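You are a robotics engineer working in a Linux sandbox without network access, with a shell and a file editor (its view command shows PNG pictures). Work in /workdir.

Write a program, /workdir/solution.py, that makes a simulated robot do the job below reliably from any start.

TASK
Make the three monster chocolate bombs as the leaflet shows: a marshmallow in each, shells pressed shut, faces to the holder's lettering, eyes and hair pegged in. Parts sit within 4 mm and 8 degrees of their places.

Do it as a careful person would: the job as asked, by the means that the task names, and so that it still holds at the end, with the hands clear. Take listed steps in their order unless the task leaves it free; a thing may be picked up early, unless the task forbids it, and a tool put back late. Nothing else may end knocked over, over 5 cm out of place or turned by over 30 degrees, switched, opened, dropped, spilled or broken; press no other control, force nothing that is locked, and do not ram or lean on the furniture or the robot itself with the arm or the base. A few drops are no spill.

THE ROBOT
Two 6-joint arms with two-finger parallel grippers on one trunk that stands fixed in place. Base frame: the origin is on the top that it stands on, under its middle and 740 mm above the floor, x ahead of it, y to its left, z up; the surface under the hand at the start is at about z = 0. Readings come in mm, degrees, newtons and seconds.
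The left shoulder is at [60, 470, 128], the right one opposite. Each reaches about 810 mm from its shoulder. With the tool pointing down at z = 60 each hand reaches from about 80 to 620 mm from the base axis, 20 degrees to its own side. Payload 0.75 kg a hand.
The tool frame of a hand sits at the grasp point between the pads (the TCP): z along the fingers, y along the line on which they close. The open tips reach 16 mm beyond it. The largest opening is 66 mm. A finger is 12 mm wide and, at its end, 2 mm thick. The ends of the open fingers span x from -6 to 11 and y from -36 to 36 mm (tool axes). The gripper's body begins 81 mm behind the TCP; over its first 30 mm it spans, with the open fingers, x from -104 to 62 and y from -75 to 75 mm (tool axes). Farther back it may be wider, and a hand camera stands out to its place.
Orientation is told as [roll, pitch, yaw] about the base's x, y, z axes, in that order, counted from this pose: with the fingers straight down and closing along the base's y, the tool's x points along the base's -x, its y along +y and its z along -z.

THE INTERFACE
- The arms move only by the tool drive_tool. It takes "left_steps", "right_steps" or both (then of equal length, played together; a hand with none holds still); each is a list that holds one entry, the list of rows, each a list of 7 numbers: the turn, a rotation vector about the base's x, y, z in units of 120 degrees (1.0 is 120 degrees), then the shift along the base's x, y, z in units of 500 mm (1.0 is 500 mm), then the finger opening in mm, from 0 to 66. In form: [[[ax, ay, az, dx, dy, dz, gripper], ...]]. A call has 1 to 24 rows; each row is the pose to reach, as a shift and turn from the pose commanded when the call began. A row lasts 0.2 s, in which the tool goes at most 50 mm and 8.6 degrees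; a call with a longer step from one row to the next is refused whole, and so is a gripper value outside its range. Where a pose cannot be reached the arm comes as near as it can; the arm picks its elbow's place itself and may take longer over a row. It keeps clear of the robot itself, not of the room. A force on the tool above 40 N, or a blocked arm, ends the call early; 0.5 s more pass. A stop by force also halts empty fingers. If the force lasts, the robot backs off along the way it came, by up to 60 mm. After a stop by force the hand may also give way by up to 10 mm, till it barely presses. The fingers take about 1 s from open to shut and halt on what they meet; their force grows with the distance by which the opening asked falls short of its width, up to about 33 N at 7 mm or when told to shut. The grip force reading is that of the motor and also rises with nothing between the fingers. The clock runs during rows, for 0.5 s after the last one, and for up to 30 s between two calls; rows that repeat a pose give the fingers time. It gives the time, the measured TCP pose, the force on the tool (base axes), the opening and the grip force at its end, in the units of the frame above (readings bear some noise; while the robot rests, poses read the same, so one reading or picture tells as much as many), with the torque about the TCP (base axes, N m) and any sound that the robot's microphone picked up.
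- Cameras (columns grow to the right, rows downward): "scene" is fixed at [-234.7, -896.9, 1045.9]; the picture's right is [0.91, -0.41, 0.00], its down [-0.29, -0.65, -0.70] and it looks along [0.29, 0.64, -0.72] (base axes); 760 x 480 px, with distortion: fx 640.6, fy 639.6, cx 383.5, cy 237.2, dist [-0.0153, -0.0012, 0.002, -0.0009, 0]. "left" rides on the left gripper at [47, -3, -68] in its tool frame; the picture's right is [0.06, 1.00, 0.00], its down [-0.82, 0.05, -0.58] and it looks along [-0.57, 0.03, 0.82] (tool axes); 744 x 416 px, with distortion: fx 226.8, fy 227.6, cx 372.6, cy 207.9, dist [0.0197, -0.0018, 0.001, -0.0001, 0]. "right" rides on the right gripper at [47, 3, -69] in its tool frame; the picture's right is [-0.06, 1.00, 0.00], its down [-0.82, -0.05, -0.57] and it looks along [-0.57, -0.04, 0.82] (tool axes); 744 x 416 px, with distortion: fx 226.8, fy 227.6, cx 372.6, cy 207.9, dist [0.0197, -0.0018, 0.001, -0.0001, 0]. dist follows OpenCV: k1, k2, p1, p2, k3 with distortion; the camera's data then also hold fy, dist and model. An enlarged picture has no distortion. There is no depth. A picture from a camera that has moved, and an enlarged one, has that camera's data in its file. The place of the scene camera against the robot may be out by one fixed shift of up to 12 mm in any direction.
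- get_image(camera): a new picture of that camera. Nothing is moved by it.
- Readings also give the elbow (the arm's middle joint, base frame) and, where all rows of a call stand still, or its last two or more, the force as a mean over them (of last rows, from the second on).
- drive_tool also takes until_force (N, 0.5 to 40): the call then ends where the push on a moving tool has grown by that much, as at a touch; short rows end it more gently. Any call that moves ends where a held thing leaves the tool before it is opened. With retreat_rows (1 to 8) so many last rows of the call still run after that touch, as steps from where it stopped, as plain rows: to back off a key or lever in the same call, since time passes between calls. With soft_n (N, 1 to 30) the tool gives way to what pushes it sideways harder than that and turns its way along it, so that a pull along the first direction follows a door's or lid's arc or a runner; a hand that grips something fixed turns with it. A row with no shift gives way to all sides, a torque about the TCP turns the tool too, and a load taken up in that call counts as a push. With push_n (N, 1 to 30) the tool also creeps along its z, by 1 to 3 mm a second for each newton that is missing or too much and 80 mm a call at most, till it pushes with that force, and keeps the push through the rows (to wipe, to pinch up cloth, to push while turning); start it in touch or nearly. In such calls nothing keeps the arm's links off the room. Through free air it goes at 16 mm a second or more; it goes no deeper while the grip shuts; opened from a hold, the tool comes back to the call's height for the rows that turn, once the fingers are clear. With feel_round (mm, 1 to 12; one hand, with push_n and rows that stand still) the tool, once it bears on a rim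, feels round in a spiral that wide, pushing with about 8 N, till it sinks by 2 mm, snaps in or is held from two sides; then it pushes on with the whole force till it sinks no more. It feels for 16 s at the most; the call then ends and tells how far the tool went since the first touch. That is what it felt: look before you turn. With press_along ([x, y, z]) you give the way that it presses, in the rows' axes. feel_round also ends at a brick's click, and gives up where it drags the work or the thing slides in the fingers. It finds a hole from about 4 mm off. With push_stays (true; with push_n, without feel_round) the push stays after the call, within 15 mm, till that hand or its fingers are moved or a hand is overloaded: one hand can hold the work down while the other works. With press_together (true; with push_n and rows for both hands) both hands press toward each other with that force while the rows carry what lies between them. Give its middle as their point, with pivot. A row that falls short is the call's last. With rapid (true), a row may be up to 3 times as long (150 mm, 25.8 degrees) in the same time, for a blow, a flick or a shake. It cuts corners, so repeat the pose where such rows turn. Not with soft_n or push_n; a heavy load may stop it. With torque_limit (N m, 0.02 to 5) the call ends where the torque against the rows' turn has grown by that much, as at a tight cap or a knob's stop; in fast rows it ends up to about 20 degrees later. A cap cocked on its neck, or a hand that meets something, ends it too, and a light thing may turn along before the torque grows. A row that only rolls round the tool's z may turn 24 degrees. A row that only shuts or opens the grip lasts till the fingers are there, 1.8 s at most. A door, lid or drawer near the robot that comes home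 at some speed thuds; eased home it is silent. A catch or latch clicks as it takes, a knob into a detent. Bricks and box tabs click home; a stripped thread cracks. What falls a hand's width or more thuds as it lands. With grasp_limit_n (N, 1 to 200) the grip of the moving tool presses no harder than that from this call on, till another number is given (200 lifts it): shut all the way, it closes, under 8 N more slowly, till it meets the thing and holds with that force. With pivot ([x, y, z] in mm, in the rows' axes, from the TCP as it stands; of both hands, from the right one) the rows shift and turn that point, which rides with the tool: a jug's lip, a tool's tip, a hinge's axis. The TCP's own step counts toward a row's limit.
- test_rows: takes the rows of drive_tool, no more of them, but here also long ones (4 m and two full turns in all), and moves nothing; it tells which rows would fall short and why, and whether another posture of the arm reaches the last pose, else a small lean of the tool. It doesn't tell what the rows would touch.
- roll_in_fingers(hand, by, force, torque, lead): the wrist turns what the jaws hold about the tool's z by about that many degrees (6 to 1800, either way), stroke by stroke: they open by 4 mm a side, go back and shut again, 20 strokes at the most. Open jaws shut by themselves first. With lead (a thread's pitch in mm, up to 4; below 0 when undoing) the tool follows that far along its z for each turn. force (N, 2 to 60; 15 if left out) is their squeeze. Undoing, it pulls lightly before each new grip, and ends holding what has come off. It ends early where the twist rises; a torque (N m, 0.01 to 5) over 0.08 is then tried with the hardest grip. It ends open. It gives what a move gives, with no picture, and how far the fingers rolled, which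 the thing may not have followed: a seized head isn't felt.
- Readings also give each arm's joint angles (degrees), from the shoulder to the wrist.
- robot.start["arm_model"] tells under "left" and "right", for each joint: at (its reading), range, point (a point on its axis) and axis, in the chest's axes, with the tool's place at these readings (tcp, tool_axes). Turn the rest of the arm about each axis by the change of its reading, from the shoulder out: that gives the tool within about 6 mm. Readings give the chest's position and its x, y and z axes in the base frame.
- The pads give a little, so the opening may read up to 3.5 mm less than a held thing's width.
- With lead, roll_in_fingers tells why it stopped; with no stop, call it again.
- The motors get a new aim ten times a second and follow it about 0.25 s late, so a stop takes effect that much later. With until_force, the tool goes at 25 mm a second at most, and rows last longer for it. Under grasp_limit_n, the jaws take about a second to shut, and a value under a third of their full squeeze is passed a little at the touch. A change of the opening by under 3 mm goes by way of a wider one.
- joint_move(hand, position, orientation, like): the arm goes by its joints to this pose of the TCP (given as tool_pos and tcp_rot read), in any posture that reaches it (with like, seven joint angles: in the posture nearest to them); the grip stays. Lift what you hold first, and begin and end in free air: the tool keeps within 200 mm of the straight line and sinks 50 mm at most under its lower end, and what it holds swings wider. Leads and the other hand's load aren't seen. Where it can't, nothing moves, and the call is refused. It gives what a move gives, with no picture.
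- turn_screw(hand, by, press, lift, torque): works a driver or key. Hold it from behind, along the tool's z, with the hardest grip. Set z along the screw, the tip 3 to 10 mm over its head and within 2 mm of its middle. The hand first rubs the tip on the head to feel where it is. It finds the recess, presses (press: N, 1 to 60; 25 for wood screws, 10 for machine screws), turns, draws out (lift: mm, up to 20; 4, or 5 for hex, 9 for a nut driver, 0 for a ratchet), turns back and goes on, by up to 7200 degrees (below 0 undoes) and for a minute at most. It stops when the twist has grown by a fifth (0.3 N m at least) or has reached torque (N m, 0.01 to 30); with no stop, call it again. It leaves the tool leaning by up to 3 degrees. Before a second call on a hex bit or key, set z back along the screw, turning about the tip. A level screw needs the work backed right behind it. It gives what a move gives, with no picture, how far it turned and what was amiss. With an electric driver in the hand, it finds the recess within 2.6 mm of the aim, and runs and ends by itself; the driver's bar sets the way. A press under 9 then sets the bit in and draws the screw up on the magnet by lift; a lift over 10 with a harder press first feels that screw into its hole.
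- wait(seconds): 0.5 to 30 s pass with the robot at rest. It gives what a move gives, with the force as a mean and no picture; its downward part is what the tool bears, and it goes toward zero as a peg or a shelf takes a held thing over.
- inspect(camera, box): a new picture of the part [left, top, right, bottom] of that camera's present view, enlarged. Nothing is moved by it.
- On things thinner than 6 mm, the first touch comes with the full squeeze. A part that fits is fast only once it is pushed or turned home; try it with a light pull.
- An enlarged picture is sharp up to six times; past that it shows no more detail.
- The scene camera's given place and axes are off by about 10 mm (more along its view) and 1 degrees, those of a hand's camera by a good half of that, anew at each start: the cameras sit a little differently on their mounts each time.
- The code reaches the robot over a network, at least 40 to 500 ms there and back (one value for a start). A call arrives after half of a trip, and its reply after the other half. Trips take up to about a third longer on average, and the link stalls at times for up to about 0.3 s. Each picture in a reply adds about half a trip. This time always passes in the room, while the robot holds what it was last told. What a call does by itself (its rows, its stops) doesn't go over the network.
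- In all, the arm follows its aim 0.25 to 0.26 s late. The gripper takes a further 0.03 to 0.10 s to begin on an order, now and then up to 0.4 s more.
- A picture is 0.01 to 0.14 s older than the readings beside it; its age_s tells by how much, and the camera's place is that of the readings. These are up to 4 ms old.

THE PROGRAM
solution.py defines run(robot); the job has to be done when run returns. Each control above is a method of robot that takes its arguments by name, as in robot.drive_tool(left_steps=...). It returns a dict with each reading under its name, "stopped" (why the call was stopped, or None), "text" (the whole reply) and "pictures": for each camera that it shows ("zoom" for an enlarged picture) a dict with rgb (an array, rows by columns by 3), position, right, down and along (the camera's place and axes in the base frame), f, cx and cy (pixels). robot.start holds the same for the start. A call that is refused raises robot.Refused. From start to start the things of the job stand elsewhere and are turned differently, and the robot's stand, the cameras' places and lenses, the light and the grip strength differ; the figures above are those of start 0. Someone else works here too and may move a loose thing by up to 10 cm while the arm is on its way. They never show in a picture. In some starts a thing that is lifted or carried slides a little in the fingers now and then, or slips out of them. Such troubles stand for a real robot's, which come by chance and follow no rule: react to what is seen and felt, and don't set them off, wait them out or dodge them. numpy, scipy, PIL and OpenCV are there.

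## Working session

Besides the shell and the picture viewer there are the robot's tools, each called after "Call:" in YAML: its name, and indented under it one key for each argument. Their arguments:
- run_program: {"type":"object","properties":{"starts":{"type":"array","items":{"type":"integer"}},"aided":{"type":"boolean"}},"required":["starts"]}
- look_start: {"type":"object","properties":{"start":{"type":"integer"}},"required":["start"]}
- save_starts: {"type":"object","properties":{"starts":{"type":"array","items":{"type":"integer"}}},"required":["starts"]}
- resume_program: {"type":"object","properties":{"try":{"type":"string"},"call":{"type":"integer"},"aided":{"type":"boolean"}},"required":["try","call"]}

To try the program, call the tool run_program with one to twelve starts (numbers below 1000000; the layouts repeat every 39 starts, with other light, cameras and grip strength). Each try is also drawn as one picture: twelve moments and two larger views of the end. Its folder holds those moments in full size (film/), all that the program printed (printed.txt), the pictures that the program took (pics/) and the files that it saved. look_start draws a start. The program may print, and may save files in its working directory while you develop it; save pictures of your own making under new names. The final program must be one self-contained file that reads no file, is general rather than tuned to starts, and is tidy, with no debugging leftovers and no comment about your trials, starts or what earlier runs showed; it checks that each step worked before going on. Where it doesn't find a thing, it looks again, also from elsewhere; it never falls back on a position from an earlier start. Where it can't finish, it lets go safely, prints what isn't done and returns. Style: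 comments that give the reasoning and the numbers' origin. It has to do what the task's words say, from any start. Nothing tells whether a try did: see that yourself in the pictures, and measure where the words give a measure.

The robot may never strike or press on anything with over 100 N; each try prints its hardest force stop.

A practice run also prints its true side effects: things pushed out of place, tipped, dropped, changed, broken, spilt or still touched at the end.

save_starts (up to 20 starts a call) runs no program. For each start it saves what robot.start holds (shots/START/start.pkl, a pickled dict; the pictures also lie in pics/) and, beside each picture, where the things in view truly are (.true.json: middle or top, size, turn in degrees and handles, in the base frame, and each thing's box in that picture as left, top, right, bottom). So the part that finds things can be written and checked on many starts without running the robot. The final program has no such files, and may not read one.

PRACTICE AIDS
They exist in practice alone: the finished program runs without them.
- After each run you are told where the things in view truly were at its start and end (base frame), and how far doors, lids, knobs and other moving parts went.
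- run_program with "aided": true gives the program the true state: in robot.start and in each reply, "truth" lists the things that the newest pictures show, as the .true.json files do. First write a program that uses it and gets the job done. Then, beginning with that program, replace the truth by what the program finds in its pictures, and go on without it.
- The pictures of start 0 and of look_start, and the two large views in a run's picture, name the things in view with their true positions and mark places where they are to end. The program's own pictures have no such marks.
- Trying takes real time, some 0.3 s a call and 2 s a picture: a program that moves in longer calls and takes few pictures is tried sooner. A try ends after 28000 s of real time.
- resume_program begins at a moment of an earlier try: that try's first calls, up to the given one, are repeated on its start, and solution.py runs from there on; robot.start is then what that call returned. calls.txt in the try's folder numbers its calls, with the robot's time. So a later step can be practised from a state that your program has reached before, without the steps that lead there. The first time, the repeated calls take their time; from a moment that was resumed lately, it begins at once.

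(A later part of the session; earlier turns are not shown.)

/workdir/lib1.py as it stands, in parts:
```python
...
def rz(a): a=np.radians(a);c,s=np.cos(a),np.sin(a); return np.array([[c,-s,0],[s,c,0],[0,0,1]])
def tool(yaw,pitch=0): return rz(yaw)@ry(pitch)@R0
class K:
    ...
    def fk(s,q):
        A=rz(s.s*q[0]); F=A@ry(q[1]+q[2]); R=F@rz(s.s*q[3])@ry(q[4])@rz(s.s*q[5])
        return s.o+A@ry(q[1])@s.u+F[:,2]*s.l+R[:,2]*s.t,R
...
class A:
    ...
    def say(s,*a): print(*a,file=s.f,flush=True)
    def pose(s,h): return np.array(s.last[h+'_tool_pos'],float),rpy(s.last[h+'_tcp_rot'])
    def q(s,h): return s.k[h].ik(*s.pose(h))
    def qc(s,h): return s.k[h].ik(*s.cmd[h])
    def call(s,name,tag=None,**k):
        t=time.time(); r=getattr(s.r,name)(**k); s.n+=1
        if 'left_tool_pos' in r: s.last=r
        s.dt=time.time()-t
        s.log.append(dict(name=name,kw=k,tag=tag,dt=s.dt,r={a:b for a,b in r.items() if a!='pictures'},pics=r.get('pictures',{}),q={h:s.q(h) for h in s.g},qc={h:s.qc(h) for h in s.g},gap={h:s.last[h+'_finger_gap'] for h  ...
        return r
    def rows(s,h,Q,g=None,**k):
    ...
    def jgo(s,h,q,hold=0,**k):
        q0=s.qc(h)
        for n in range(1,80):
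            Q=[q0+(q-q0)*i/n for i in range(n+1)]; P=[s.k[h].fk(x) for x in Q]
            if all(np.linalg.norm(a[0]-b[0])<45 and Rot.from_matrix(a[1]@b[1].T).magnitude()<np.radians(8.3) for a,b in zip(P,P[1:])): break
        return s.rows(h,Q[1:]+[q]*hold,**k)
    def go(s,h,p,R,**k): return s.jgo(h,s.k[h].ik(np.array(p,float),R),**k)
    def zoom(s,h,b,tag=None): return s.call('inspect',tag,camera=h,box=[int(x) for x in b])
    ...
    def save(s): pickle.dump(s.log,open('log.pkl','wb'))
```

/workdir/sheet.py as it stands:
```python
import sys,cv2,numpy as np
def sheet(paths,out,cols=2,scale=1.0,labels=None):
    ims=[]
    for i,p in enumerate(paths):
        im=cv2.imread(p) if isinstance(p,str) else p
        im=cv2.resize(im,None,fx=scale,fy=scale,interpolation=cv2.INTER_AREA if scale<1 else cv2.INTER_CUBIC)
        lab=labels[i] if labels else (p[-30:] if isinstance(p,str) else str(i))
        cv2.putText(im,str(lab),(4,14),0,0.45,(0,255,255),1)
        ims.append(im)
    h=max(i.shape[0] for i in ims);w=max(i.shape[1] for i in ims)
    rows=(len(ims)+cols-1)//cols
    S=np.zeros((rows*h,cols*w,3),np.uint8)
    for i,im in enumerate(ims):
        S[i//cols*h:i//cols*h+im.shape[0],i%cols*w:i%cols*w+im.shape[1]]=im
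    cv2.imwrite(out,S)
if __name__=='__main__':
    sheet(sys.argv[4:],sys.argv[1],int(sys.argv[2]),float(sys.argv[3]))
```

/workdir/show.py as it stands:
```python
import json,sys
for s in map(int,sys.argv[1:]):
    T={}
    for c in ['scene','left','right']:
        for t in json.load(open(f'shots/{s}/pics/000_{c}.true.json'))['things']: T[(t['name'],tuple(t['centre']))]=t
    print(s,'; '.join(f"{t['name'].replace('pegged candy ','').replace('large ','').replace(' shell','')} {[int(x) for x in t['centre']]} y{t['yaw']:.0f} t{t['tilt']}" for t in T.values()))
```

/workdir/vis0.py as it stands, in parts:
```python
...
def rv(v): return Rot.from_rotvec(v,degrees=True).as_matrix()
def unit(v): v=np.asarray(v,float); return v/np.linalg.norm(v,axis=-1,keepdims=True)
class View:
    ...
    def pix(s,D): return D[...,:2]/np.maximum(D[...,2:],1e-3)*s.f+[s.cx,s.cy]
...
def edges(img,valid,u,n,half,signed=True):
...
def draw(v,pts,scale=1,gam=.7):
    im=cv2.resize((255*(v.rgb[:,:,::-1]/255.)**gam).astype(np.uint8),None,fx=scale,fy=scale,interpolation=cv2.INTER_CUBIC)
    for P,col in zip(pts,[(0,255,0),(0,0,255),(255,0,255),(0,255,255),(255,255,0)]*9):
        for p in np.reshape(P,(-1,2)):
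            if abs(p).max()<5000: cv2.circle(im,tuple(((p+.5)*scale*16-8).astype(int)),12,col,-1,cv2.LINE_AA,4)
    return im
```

View /workdir/v/s1.png

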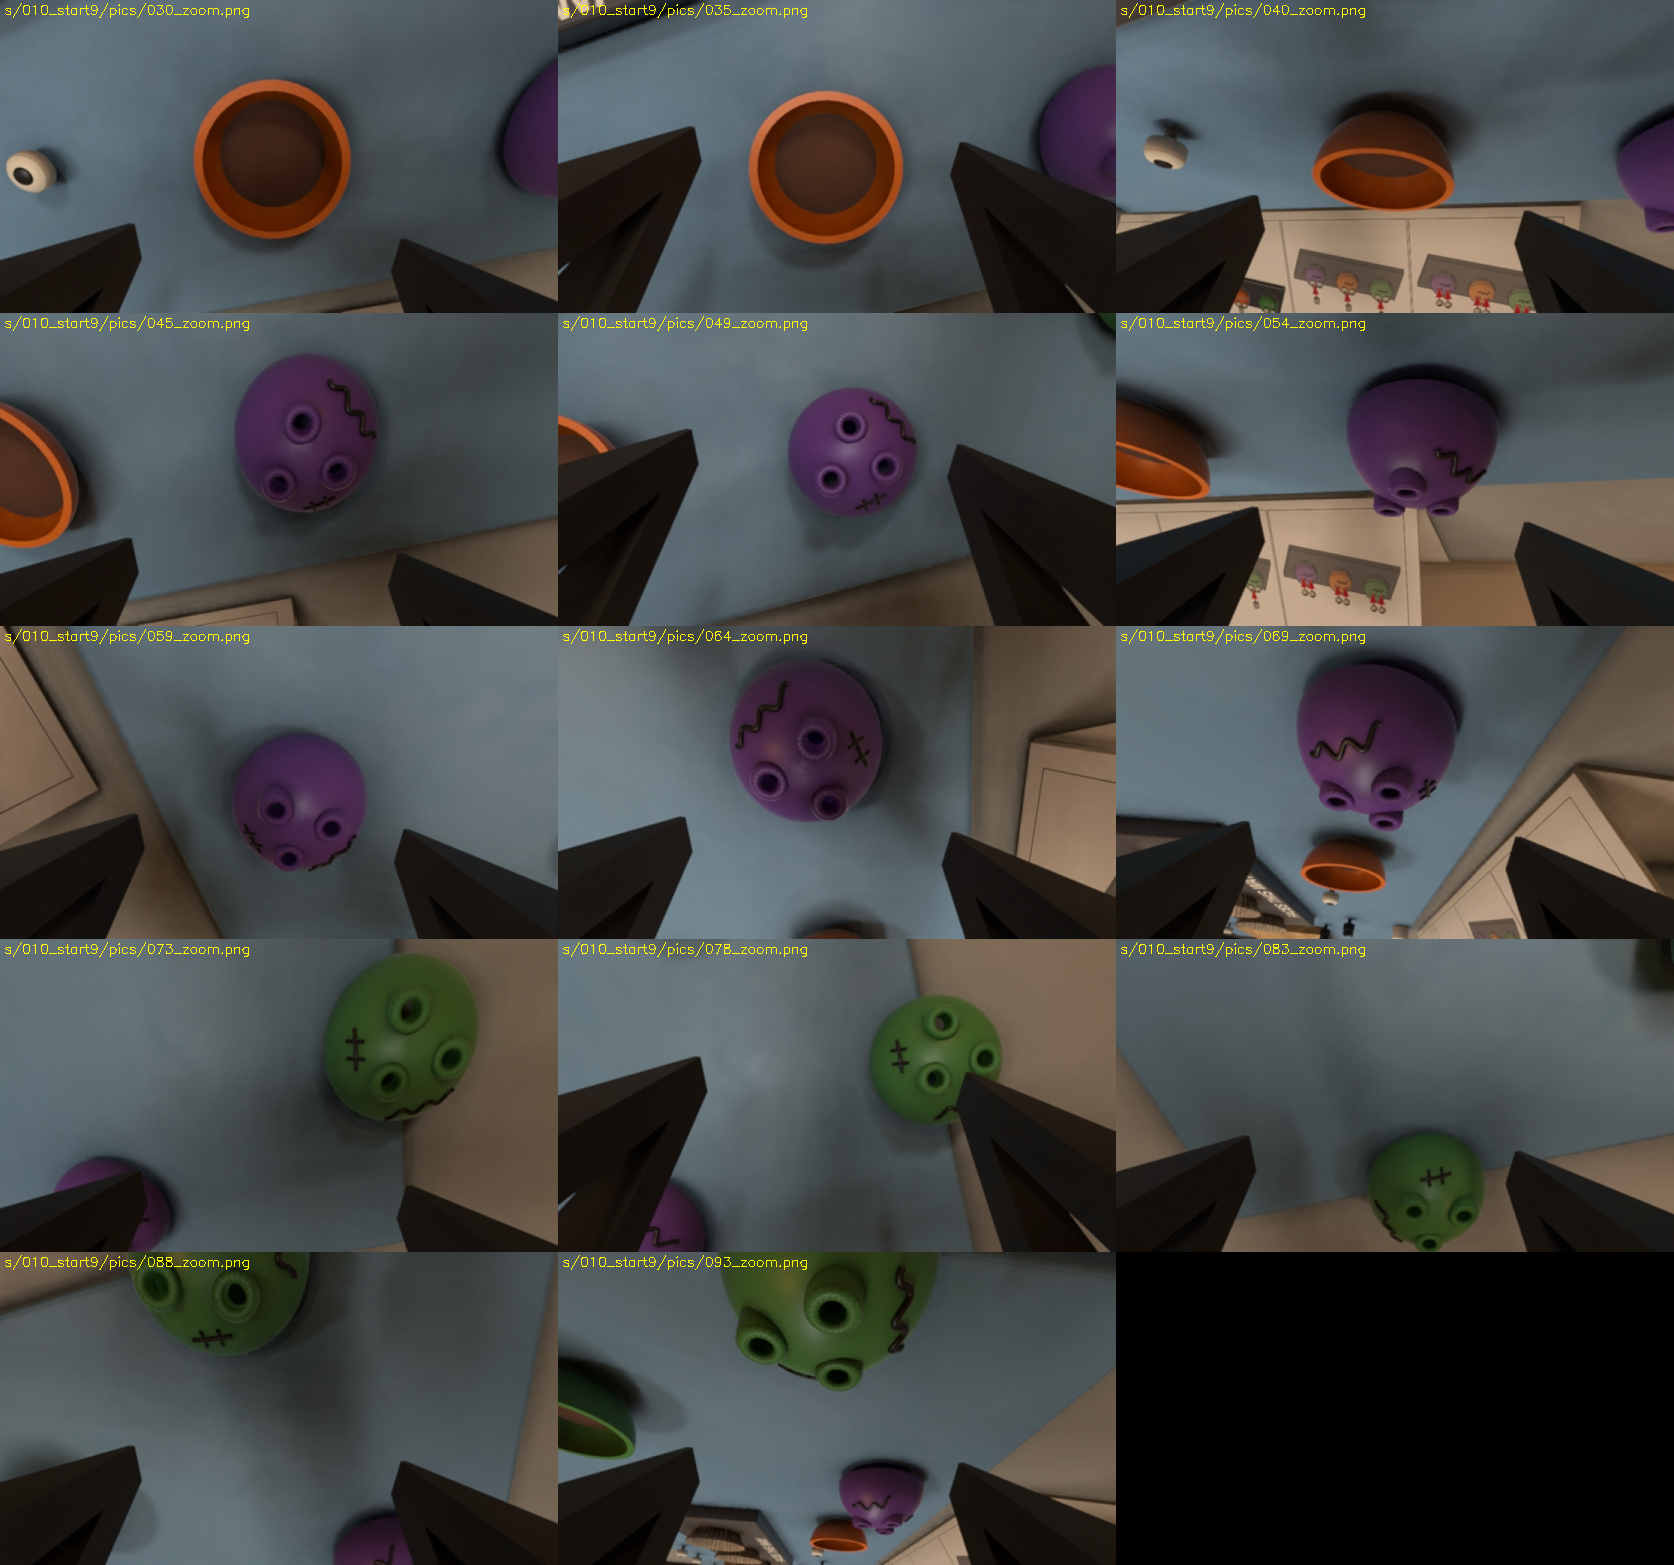

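```bash
cd /workdir; cat > t7.py <<'EOF'
import cv2,numpy as np
from sheet import sheet
ims=[]
for n,(x,y) in zip(['045','049','054','059','064','069'],[(410,160),(392,185),(410,180),(400,235),(330,155),(345,160)]):
    im=cv2.imread(f'runs/010_start9/pics/{n}_zoom.png'); im=(255*(im/255.)**.6).astype(np.uint8)
    ims.append(im[y-130:y+130,x-130:x+130])
sheet(ims,'v/s1.png',3,2.2)
EOF
python t7.py
```

```text
(no output)
```

View /workdir/v/s1.png

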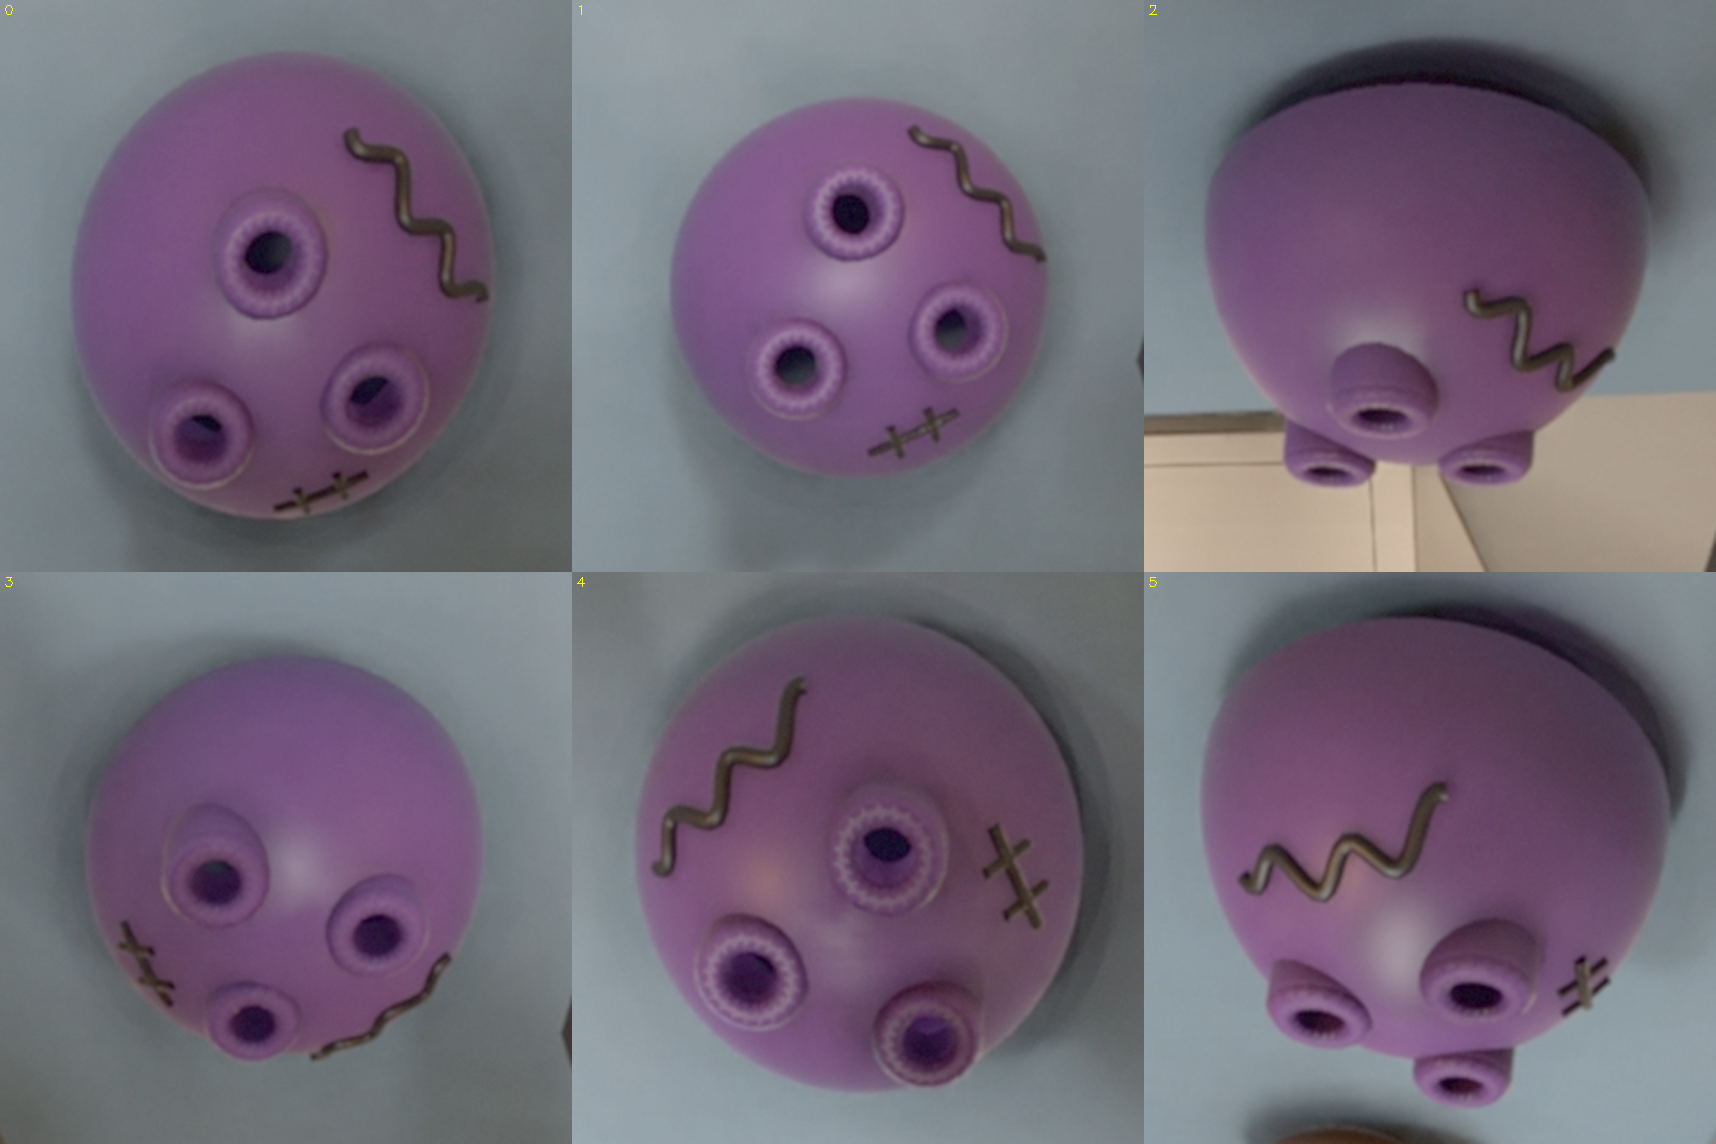

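```bash
cd /workdir; cat > t8.py <<'EOF'
import pickle
from vis0 import *
from sheet import sheet
L=pickle.load(open('runs/010_start9/log.pkl','rb'))
V=[View(e['pics']['zoom']) for e in L if e['tag']=='face'][:6]
org=np.array([(410,160),(392,185),(410,180),(400,235),(330,155),(345,160)])-130
N=None
P=[[(272,262),(376,402),(202,438),(350,135),(401,157),(408,224),(445,229),(449,289),(483,294),(342,487),(303,502)],
[(854,213),(959,331),(798,369),(914,132),(956,147),(967,190),(1004,200),(1009,245),(1041,256),(933,424),(896,441)],
[(1381,417),(1485,471),(1328,473),(1472,298),(1521,304),(1523,363),(1566,349),(1568,386),(1610,356),N,N],
[(378,936),(254,1026),(216,885),N,N,N,N,N,N,(156,989),(138,949)],
[(750,977),(889,859),(927,1042),(661,870),(672,817),(714,821),(728,757),(776,759),(799,686),(1007,859),(1026,902)],
[(1317,1019),(1476,995),(1461,1087),(1248,882),(1272,851),(1322,894),(1350,841),(1405,869),(1441,792),N,N]]
U=[[None if p is None else (np.array(p)-[572*(i%3),572*(i//3)]+.5)/2.2-.5+org[i] for p in row] for i,row in enumerate(P)]
# face frame: +x to the mouth
X0=np.array([(7,10,30),(7,-10,30),(-14,0,30)]+[(20,y,16) for y in (14,8,3,-3,-8,-14)]+[(-7,-20,18),(-12,-16,18)],float)
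def sil(c,r=27.5):
    d=np.linalg.norm(c);n=c/d;a=unit(np.cross(n,[0,0,1.]));b=np.cross(n,a);t=np.linspace(0,2*np.pi,72,endpoint=False)[:,None]
    S=n*r*r/d+r*np.sqrt(1-r*r/d/d)*(a*np.cos(t)+b*np.sin(t)); T=-a*np.sin(t)+b*np.cos(t)
    t=t[:,0];E=np.c_[r*np.cos(t),r*np.sin(t),0*t];TE=np.c_[-np.sin(t),np.cos(t),0*t]
    ok=S[:,2]>0; oe=(E*(c-E)).sum(1)>0
    return np.vstack([S,E]),np.vstack([T,TE]),np.r_[ok,oe]
best=None
for sgn in (1,-1):
  poses=[];tot=0
  for v,u in zip(V,U):
    k=[i for i in range(11) if u[i] is not None]; b=None
    for yaw in range(0,360,60):
        Rf=rz(yaw);c=Rf.T@(v.c-[410,238,16]);R=Rf.T@v.R
        f=lambda m:np.r_[(v.pix((X0[k]*[1,sgn,1]-c-m[:3])@(rv(m[3:])@R))-[u[i] for i in k]).ravel(),m[3:5]]
        s=least_squares(f,np.zeros(6))
        if b is None or s.cost<b[0]: b=(s.cost,c+s.x[:3],rv(s.x[3:])@R)
    poses.append(b[1:]);tot+=b[0]
  if best is None or tot<best[0]: best=(tot,sgn,poses)
_,sgn,poses=best; X=X0*[1,sgn,1]; print(sgn)
for half in (0,0,14,8,5,3,2):
    M=[]
    for v,(c,R) in zip(V,poses):
        S,T,ok=sil(c); u=v.pix((S-c)@R); t=unit(v.pix((S+.1*T-c)@R)-u); n=t[:,::-1]*[-1,1]
        d,s=edges(v.log,v.valid,u,n,max(half,2)); M.append((u+d[:,None]*n,n,ok*(s>.05)*(half>0)))
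    def res(x):
        XX=X+x[:33].reshape(-1,3); r=[[XX[0,2]-XX[1,2],XX[0,0]-XX[1,0]],(XX-X).ravel()*(.02 if half else 1)]
        for i,(v,u,(c,R),(e,n,w)) in enumerate(zip(V,U,poses,M)):
            m=x[33+6*i:39+6*i];c=c+m[:3];R=rv(m[3:])@R;k=[j for j in range(11) if u[j] is not None]
            r+=[(v.pix((XX[k]-c)@R)-[u[j] for j in k]).ravel(),((v.pix((sil(c)[0]-c)@R)-e)*n).sum(1)*w]
        return np.concatenate(r)
    s=least_squares(res,np.zeros(69),loss='soft_l1',f_scale=max(half/4,.7));X=X+s.x[:33].reshape(-1,3)
    poses=[(c+m[:3],rv(m[3:])@R) for (c,R),m in zip(poses,s.x[33:].reshape(-1,6))]
print(X,np.linalg.norm(X,axis=1)); print([c.round() for c,R in poses])
ims=[]
t=np.linspace(0,2*np.pi,24,endpoint=False)
ring=lambda C,r,dz:np.c_[r*np.cos(t),r*np.sin(t),dz+0*t]+C
for v,(c,R),o in zip(V,poses,org):
    S,T,ok=sil(c);pr=lambda X:v.pix((X-c)@R)
    im=draw(v,[pr(S[ok]),pr(X),pr(np.vstack([ring(C,6,-1.5) for C in X[:3]])),pr(np.vstack([ring(C,2.75,-1) for C in X[:3]])),pr(ring([0,0,0],24,-4))],2.2,.6)
    o=(o*2.2).astype(int);ims.append(im[o[1]:o[1]+572,o[0]:o[0]+572])
sheet(ims,'v/s1.png',3,1); pickle.dump((V,poses,X),open('v/face.pkl','wb'))
EOF
python t8.py
```

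```text
1
[[  5.48   9.51  28.46]
 [  5.24  -9.56  28.59]
 [-12.22   0.11  28.78]
 [ 18.2   11.49  19.46]
 [ 21.02   6.68  18.96]
 [ 18.13   2.07  23.02]
 [ 20.95  -2.2   20.06]
 [ 17.88  -6.69  21.97]
 [ 20.66 -11.47  16.73]
 [ -4.44 -17.66  22.61]
 [ -9.63 -16.26  21.16]] [30.5  30.6  31.27 29.02 29.08 29.38 29.09 29.1  28.95 29.03 28.37]
[array([ 19.,  31., 145.]), array([  0.,  12., 148.]), array([79., 83., 75.]), array([-46.,  37., 135.]), array([ 27., -32., 130.]), array([ 87., -48.,  87.])]
```

View /workdir/v/s1.png

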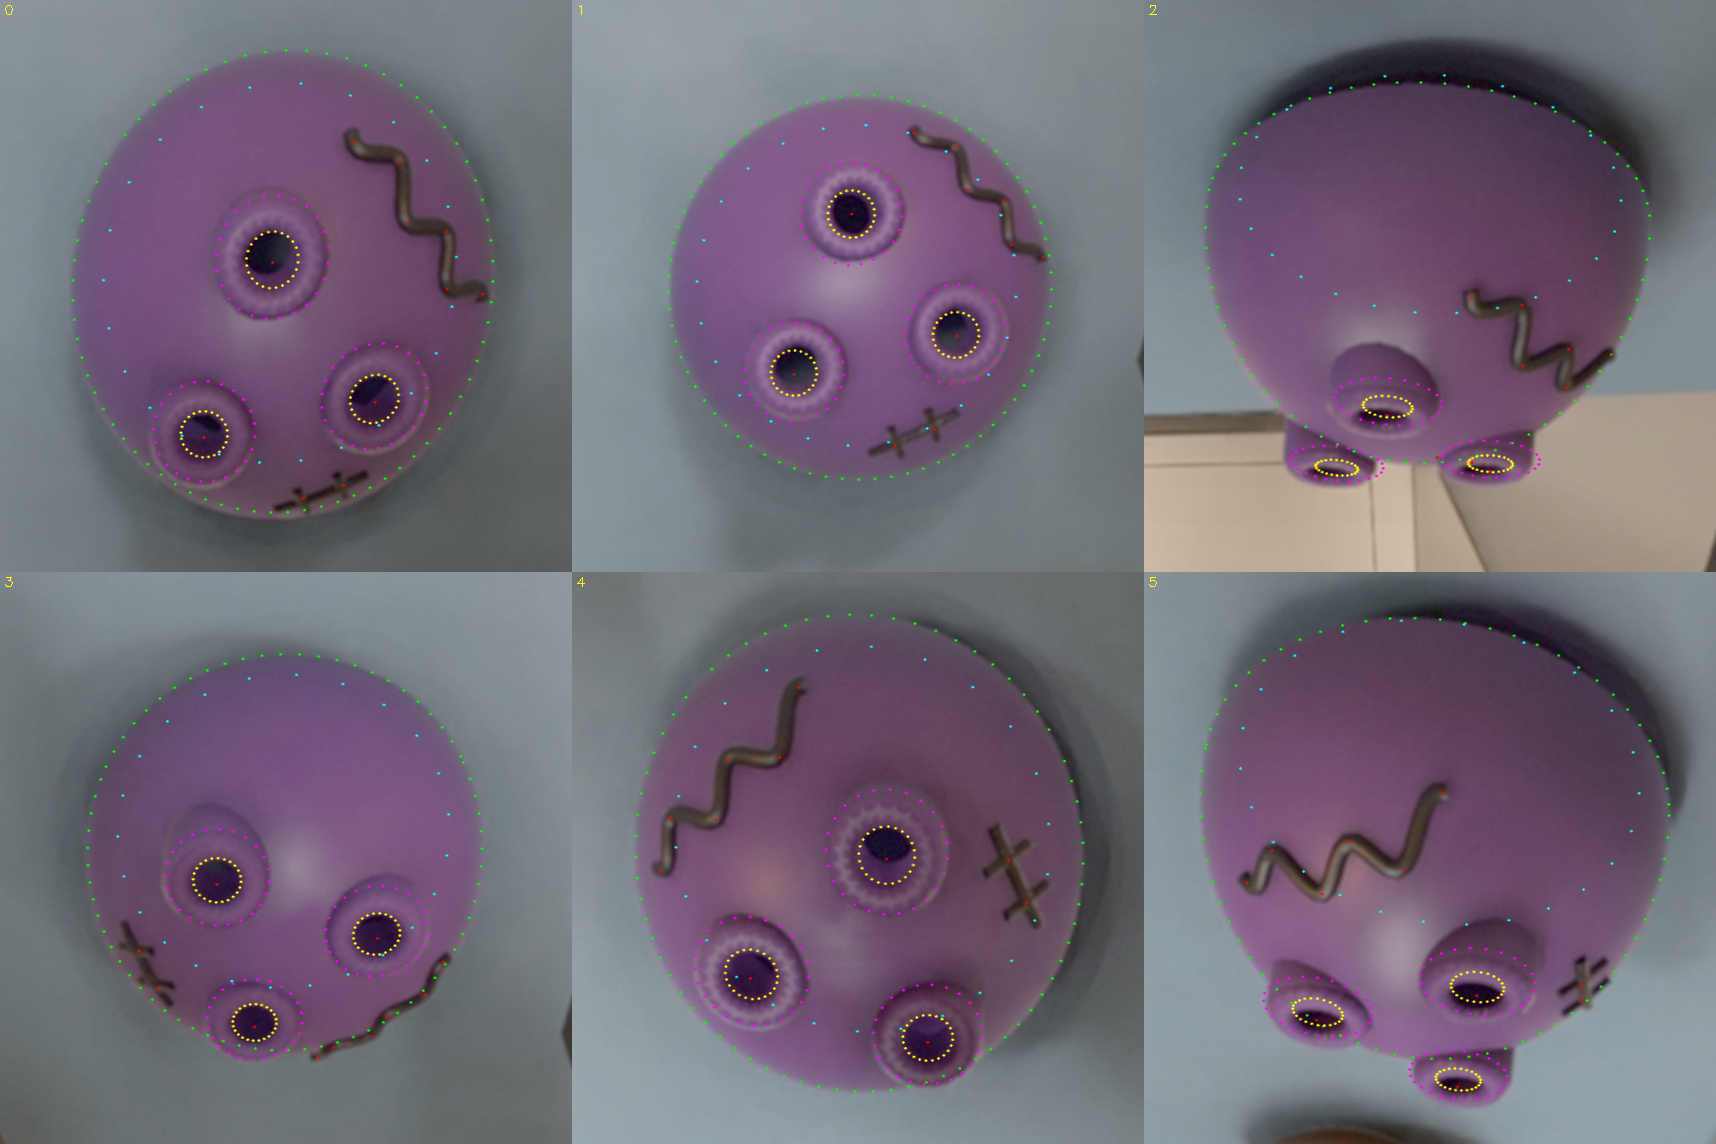

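```bash
cd /workdir; cat > t9.py <<'EOF'
exec(open('t8.py').read().split('for half in')[0])
V,poses,X=pickle.load(open('v/face.pkl','rb'))
def sil(c,h0,k,r=27.5):
    c=c*[1,1,1/k]
    d=np.linalg.norm(c);n=c/d;a=unit(np.cross(n,[0,0,1.]));b=np.cross(n,a);t=np.linspace(0,2*np.pi,72,endpoint=False)[:,None]
    S=n*r*r/d+r*np.sqrt(1-r*r/d/d)*(a*np.cos(t)+b*np.sin(t)); T=-a*np.sin(t)+b*np.cos(t)
    t=t[:,0];E=np.c_[r*np.cos(t),r*np.sin(t),0*t-h0];TE=np.c_[-np.sin(t),np.cos(t),0*t]
    ok=S[:,2]>0; oe=(E*(c-E))[:,:2].sum(1)>0
    return np.vstack([S*[1,1,k],E]),np.vstack([T*[1,1,k],TE]),np.r_[ok,oe]
g=np.array([0.,1])
for half in (8,5,5,3,2,2):
    M=[]
    for v,(c,R) in zip(V,poses):
        S,T,ok=sil(c,*g); u=v.pix((S-c)@R); t=unit(v.pix((S+.1*T-c)@R)-u); n=t[:,::-1]*[-1,1]
        d,s=edges(v.log,v.valid,u,n,max(half,2)); M.append((u+d[:,None]*n,n,ok*(s>.05)*(half>0)))
    def res(x):
        XX=X+x[:33].reshape(-1,3); r=[[XX[0,2]-XX[1,2],XX[0,0]-XX[1,0]],(XX-X).ravel()*.02]
        for i,(v,u,(c,R),(e,n,w)) in enumerate(zip(V,U,poses,M)):
            m=x[33+6*i:39+6*i];c=c+m[:3];R=rv(m[3:])@R;k=[j for j in range(11) if u[j] is not None]
            r+=[(v.pix((XX[k]-c)@R)-[u[j] for j in k]).ravel(),((v.pix((sil(c,*(g+x[69:]))[0]-c)@R)-e)*n).sum(1)*w]
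        return np.concatenate(r)
    s=least_squares(res,np.zeros(71),loss='soft_l1',f_scale=max(half/6,.4));X=X+s.x[:33].reshape(-1,3);g=g+s.x[69:]
    poses=[(c+m[:3],rv(m[3:])@R) for (c,R),m in zip(poses,s.x[33:69].reshape(-1,6))]
    print(g*[1,27.5],np.median(abs(s.fun[s.fun!=0])))
print(X,np.linalg.norm(X/[1,1,g[1]],axis=1))
ims=[]
t=np.linspace(0,2*np.pi,24,endpoint=False)
ring=lambda C,r,dz:np.c_[r*np.cos(t),r*np.sin(t),dz+0*t]+C
for v,(c,R),o in zip(V,poses,org):
    S,T,ok=sil(c,*g);pr=lambda X:v.pix((X-c)@R)
    im=draw(v,[pr(S[ok]),pr(X),pr(np.vstack([ring(C,5.7,-1.) for C in X[:3]])),pr(np.vstack([ring(C,2.6,-.7) for C in X[:3]])),pr(ring([0,0,-g[0]],24,-4))],2.2,.6)
    o=(o*2.2).astype(int);ims.append(im[o[1]:o[1]+572,o[0]:o[0]+572])
sheet([ims[i] for i in (1,2,5)],'v/s1.png',3,1); pickle.dump((V,poses,X),open('v/face2.pkl','wb'))
EOF
python t9.py
```

```text
1
[-0.36 27.99] 0.33592404440847967
[-0.43 28.15] 0.24729951134347583
[-0.71 28.44] 0.23756533028636295
[-0.67 28.27] 0.20117434156957698
[-0.64 28.25] 0.15993184362914545
[-0.6 28.2] 0.15158600557457297
[[  4.22   9.53  28.58]
 [  4.24  -9.6   28.63]
 [-13.34  -0.04  28.66]
 [ 17.39  11.78  19.6 ]
 [ 20.25   6.9   19.13]
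 [ 17.27   2.24  23.12]
 [ 20.24  -2.08  20.21]
 [ 17.04  -6.67  22.05]
 [ 20.18 -11.43  16.94]
 [ -5.21 -17.75  21.89]
 [-10.35 -16.4   20.63]] [29.76 29.83 30.97 28.4  28.39 28.49 28.33 28.23 28.47 28.24 27.95]
```

View /workdir/v/s1.png

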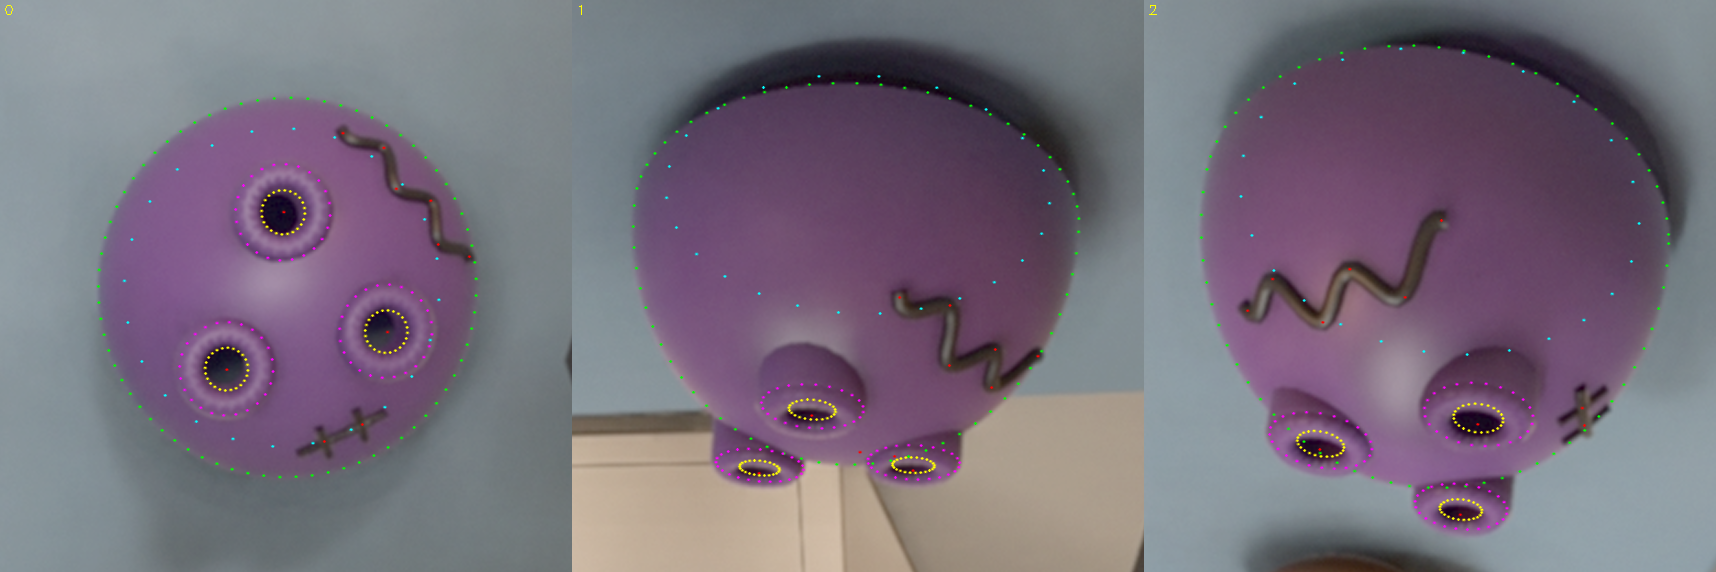

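```bash
cd /workdir; python - <<'EOF'
import pickle,numpy as np
from lib1 import *
L=pickle.load(open('runs/007_start5/log.pkl','rb'))
E=[e for e in L if e['tag']=='fric' and 'right_steps' in e['kw']]
for e in E[:25]:
    print(len(e['kw']['right_steps'][0]),K('right').fk(e['qc']['right'])[0],np.array(e['r']['right_tool_pos']),e['q']['right']-e['qc']['right'],e['r']['right_contact_force'])
s=pickle.load(open('shots/0/start.pkl','rb'))
for j in s['arm_model']['right']['joints'] if isinstance(s['arm_model']['right'],dict) and 'joints' in s['arm_model']['right'] else [s['arm_model']['right']]: print(j)
print(E[3]['r']['text'])
EOF
python - <<'EOF'
import sys; sys.path.insert(0,'/workdir')
import cv2
from sheet import sheet
sheet([f'/workdir/shots/{s}/pics/000_scene.png' for s in (2,5,13,20,25,31)],'/workdir/v/s1.png',3,.8,labels=(2,5,13,20,25,31))
EOF
```

```text
3 [299.32  19.09 153.61] [299.   16.5 146.1] [-0.1  -0.12  1.68  0.03 -0.64  0.26] [-2.5, -6.8, -2.8]
1 [298.18  21.85 163.25] [300.   18.1 146.4] [-0.37  0.86  1.67  0.07 -0.44  0.09] [-0.3, -0.2, -2.7]
1 [301.16  15.78 151.64] [299.1  15.5 144.3] [ 0.17 -0.48  2.3   0.03 -1.56  0.05] [1.5, 2.6, -0.4]
1 [297.9   23.98 145.09] [297.2  20.8 141.4] [-0.17 -1.16  2.85  0.26 -1.48  0.39] [-3.4, -4.8, -0.4]
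3 [307.95  16.23 155.48] [304.4  16.2 148.4] [ 0.34 -0.1   1.56 -0.03 -0.75 -0.34] [-0.3, -0.5, 0.9]
1 [308.62  23.63 184.21] [302.   25.  164.7] [ 0.75  1.    1.86 -0.22 -0.56 -0.21] [0.5, 1.8, -2.0]
3 [296.15  20.37 142.67] [298.6  19.5 142.3] [-0.32 -0.41  0.82  0.12 -0.79  0.14] [-0.1, 0.7, 2.1]
2 [287.03  49.91 161.24] [288.   47.7 155.8] [-0.27  0.29  0.46  0.27  0.18  0.23] [-3.8, -8.6, -1.7]
2 [297.61  19.77 151.81] [296.6  20.3 147.2] [ 0.16  0.05  0.8  -0.11 -0.63 -0.38] [-4.2, -9.1, -2.1]
3 [306.35  20.74 147.29] [301.2  21.6 142.8] [ 0.46  0.27  0.36  0.17  0.18 -0.16] [-4.5, -8.5, -2.2]
1 [307.01  15.66 146.06] [304.3  18.3 135.1] [ 0.36  0.83  0.58  0.05 -0.75 -0.41] [3.4, 7.3, 0.7]
3 [304.25  15.64 132.38] [301.4  16.4 127.8] [ 0.33 -0.31  1.45 -0.08 -1.06  0.26] [0.9, 3.0, 1.1]
1 [296.7   25.09 151.33] [298.5  21.7 131.6] [-0.29  0.72  2.47 -0.1  -1.3  -0.27] [1.0, 0.9, -1.8]
1 [303.06  17.9  145.32] [298.3  18.7 129.2] [ 0.54  0.26  2.64 -0.14 -1.78 -0.17] [2.5, 6.4, 0.6]
3 [306.38  18.37 154.49] [299.8  18.9 136.1] [ 0.59  0.74  2.2   0.15 -0.98  0.02] [-0.9, -1.7, -2.3]
3 [294.51  10.48 144.5 ] [289.1  12.2 134.8] [ 0.66 -0.01  1.91 -0.17 -1.34  0.32] [2.2, 7.2, 2.5]
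1 [292.89  19.72 135.12] [292.4  17.2 132.5] [-0.15 -0.87  2.12  0.22 -1.09 -0.36] [-1.0, -1.4, 0.5]
3 [298.11  10.71 123.21] [296.9  10.7 121.1] [ 0.07 -0.86  1.97  0.09 -1.53  0.29] [0.5, 0.7, 1.2]
2 [318.58  17.02 145.38] [315.3  14.3 125.6] [ 0.07  0.93  2.09  0.26 -0.57 -0.72] [-0.1, 1.4, -2.3]
3 [311.97  13.99 150.84] [314.4  11.1 134. ] [-0.41  0.74  1.89  0.13 -1.07 -0.43] [4.2, 7.7, 0.7]
1 [279.73  19.54 141.74] [279.9  17.6 126.6] [-0.09  0.76  1.55 -0.03 -0.86  0.31] [3.9, 9.3, 1.4]
1 [287.58  23.07 148.09] [289.   18.2 142.5] [-0.43 -0.87  2.68  0.23 -1.15  0.4 ] [-4.0, -8.3, -2.1]
1 [285.77  34.76 158.65] [282.5  35.9 143.8] [ 0.52  1.12  0.76 -0.45 -0.4  -0.23] [3.7, 7.8, 0.4]
3 [294.71  34.   147.5 ] [290.1  31.9 141. ] [ 0.35 -1.41  3.86 -0.07 -2.04  0.21] [-4.7, -8.1, -2.0]
1 [298.25  18.77 155.33] [298.7  19.5 137.4] [-0.12  0.74  2.11  0.3  -1.87 -0.5 ] [5.4, 9.7, 2.3]
{'at': [41.14, 9.45, 0.0, 78.7, 0.01, 93.16, 40.81], 'range': [[-175.0, 175.0], [-104.0, 70.0], [0.0, 0.0], [2.0, 178.0], [-175.0, 175.0], [-105.0, 126.0], [-175.0, 175.0]], 'point': [[60.0, -470.0, -48.0], [60.0, -470.0, 0.0], [60.0, -470.0, 0.0], [141.3, -399.0, 286.2], [291.9, -267.5, 292.7], [367.2, -201.7, 295.9], [365.4, -203.3, 191.2]], 'axis': [[0.0, 0.0, 1.0], [-0.6578, 0.7532, 0.0], [0.0, 0.0, 0.0], [-0.6578, 0.7532, 0.0], [0.7528, 0.6575, 0.0323], [-0.6579, 0.7531, 0.0001], [-0.0172, -0.0149, -0.9997]], 'slides': [False, False, False, False, False, False, False], 'tcp': [363.8, -204.7, 96.2], 'tool_axes': [[-0.9999, -0.0047, 0.0165], [-0.005, 0.9999, -0.0148], [-0.0164, -0.0149, -0.9998]]}
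clock: 294.8
left_tool_pos: [257.4, 400.4, 235.6]
left_tcp_rot: [-1.0, -0.1, 0.0]
left_contact_force: [0.1, 0.3, 0.4]
left_ft_torque: [-0.03, -0.04, -0.04]
left_finger_gap: 65.3
left_gripper_force: 0.1
left_joint angles: [18.5, -28.6, 0.0, 115.7, 0.9, 92.6, 18.5]
left_elbow: [-26.8, 500.9, 420.4]
right_tool_pos: [297.2, 20.8, 141.4]
right_tcp_rot: [-1.2, -0.4, 32.0]
right_contact_force: [-3.4, -4.8, -0.4]
right_ft_torque: [0.05, 0.01, -0.03]
right_finger_gap: 66.3
right_gripper_force: 0.1
right_joint angles: [64.7, 42.9, 0.0, 40.6, -1.2, 96.8, 32.5]
right_elbow: [164.1, -249.7, 304.7]
right joints allow a turn about the tool's z of: [140.0, -200.0]
chest position: [0.0, 0.1, 128.0]
chest axes: [[1.0, 0.0, 0.0], [0.0, 1.0, 0.0], [0.0, 0.0, 1.0]]
```

View /workdir/v/s1.png

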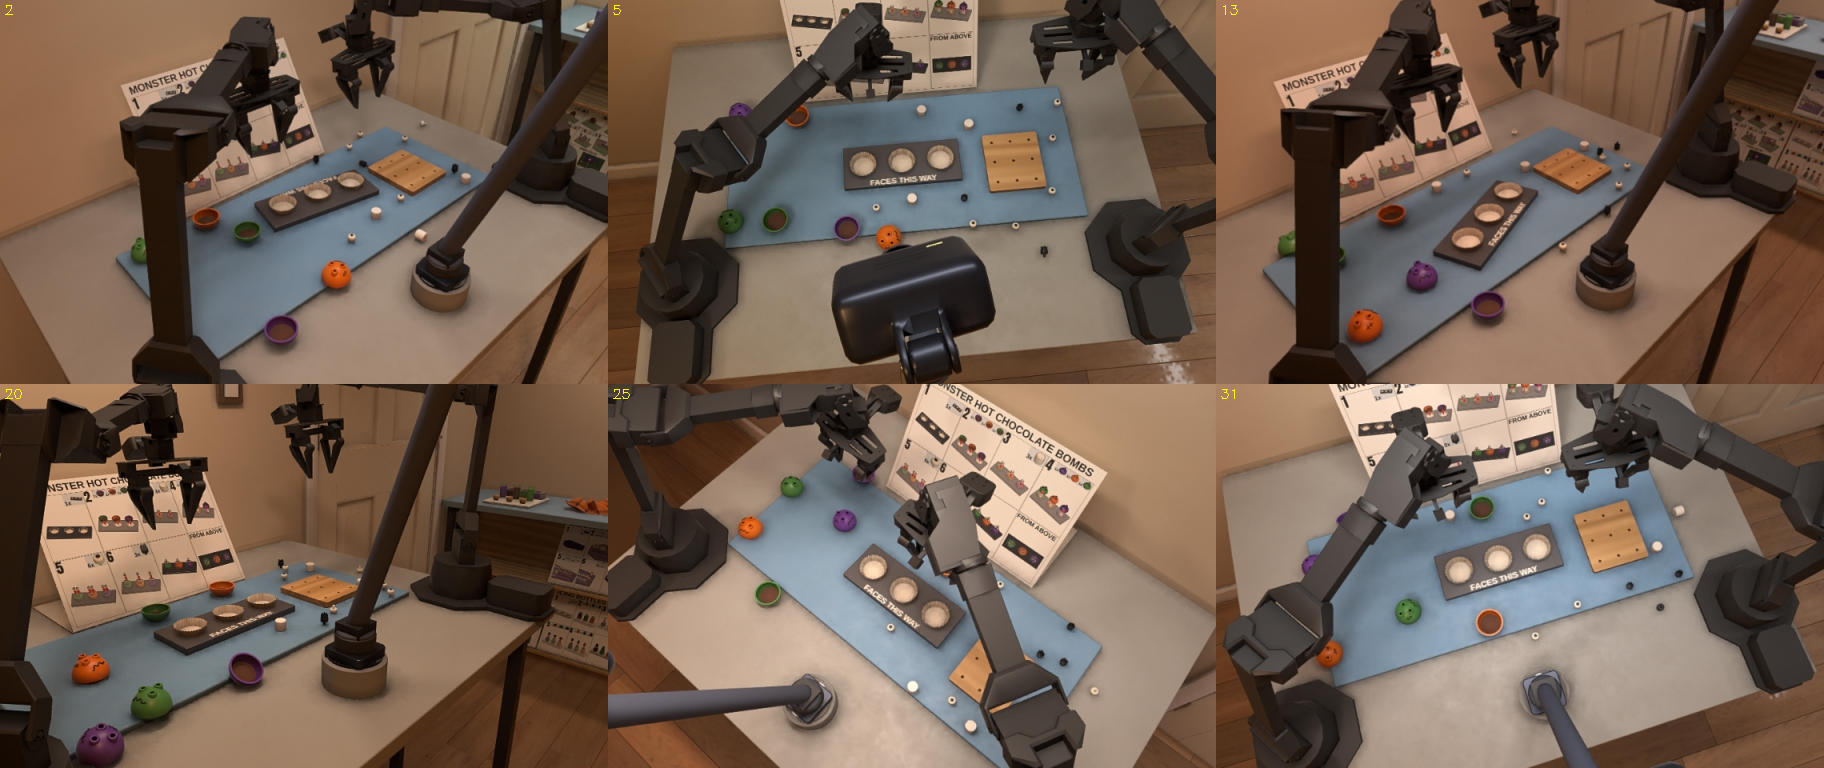

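```bash
cd /workdir; python show.py 20; cat shots/20/pics/000_scene.json; cat > body.py <<'EOF'
def run(robot):
    a=A(robot); h='right'
    a.go('left',[260,400,230],tool(0))
    P=robot.start['pictures']['scene']; c=np.array(P['position']); Rc=np.array([P['right'],P['down'],P['along']]).T
    X=np.array([250,-50,200.]); az=np.degrees(np.arctan2(*(X-c)[1::-1]))
    for yaw in (az+90,az+180,az):
        yaw=(yaw+120)%360-120
        a.go(h,X,tool(yaw),hold=2); d=Rc.T@(X+[0,0,110]-c); u=P['cx']+P['f']*d[0]/d[2]; v=P['cy']+P['f']*d[1]/d[2]
        a.zoom('scene',[u-130,v-90,u+130,v+90],'hand')
    def rep(tag): a.say(tag,a.cmd[h][0],a.pose(h)[0],a.q(h)-a.qc(h),a.last[h+'_contact_force'],a.last.get(h+'_mean force'))
    a.go(h,[300,-20,150],tool(60),hold=3); q0=a.qc(h)
    for i in range(10): a.rows(h,[q0],tag='still'); rep('still')
    for i in range(16): a.rows(h,[q0+np.array([.3,-.3,-.5,.3,.3,.3])*(i+1)*.6],tag='creep'); rep('creep1')
    a.jgo(h,q0)
    for i in range(12): a.rows(h,[q0+np.array([.3,-.3,-.5,.3,.3,.3])*(i+1)*.6]*5,tag='creep'); rep('creep5')
    h='left'
    T=np.array([t['centre'] for t in robot.start['truth']])[:,:2]
    a.go('right',[260,-400,230],tool(0))
    best=max(([x,y] for x in range(140,440,10) for y in range(-150,100,10) if 520<np.hypot(x-60,y-470)<570 and abs(x-T[0][0])>100),key=lambda p:np.linalg.norm(T-p,axis=1).min())
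    a.say(best); yaw=np.degrees(np.arctan2(best[1]-470,best[0]-60))
    a.go(h,[*best,150],tool(yaw),g=0); a.go(h,[*best,70],tool(yaw)); 
    for z in [60,50,42,36,30,24,18,12,6,0,-6,-12,-6,0,6,12,18,24,30,36,42,50,60,70]:
        a.go(h,[*best,z],tool(yaw),hold=2,tag='press'); rep('press')
    for f in (2,5,10):
        p=a.cmd[h][0]
        r=a.call('drive_tool',left_steps=[[[0,0,0,0,0,-i*.012,0] for i in range(1,12)]],until_force=f); a.say(r['text'].split('right_tool_pos')[0],r['stopped'])
        r=a.call('drive_tool',left_steps=[[[0,0,0,0,0,0,0]]*3],push_n=f); a.say(r['text'].split('right_tool_pos')[0],r['stopped'])
        r=a.call('drive_tool',left_steps=[[[0,0,0,0,0,0,0]]*20],push_n=f); a.say(r['text'].split('right_tool_pos')[0],r['stopped'])
        r=a.call('drive_tool',left_steps=[[[0,0,0,0,0,.08,0]]]); a.say(r['left_tool_pos'])
    a.save()
EOF
cat lib1.py body.py > solution.py
```

```text
20 case holder [290, 8, 26] y-90 t0; green bottom [408, 89, 24] y-30 t0; marshmallow [227, -323, 22] y-115 t0; eye [317, -438, 9] y19 t180; eye [146, -320, 21] y-4 t0; hair tuft [488, -327, 12] y-46 t0; orange bottom [421, -81, 24] y-155 t0; marshmallow [201, -41, 22] y10 t0; eye [431, -286, 21] y-96 t0; eye [389, -239, 21] y32 t0; hair tuft [227, -362, 24] y14 t0; purple bottom [123, 114, 18] y-158 t35; marshmallow [394, -336, 22] y-139 t0; eye [180, -344, 21] y135 t0; eye [179, -167, 21] y-39 t180; hair tuft [155, -111, 24] y132 t0
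{"position": [-409.5, 562.7, 410.4], "right": [-0.7308, -0.6826, 0.0], "down": [-0.2116, 0.2266, -0.9507], "along": [0.649, -0.6948, -0.31], "f": 640.6, "cx": 383.5, "cy": 237.2, "fy": 639.6, "dist": [-0.0153, -0.0012, 0.002, -0.0009, 0], "model": "radial", "age_s": 0.103}
```

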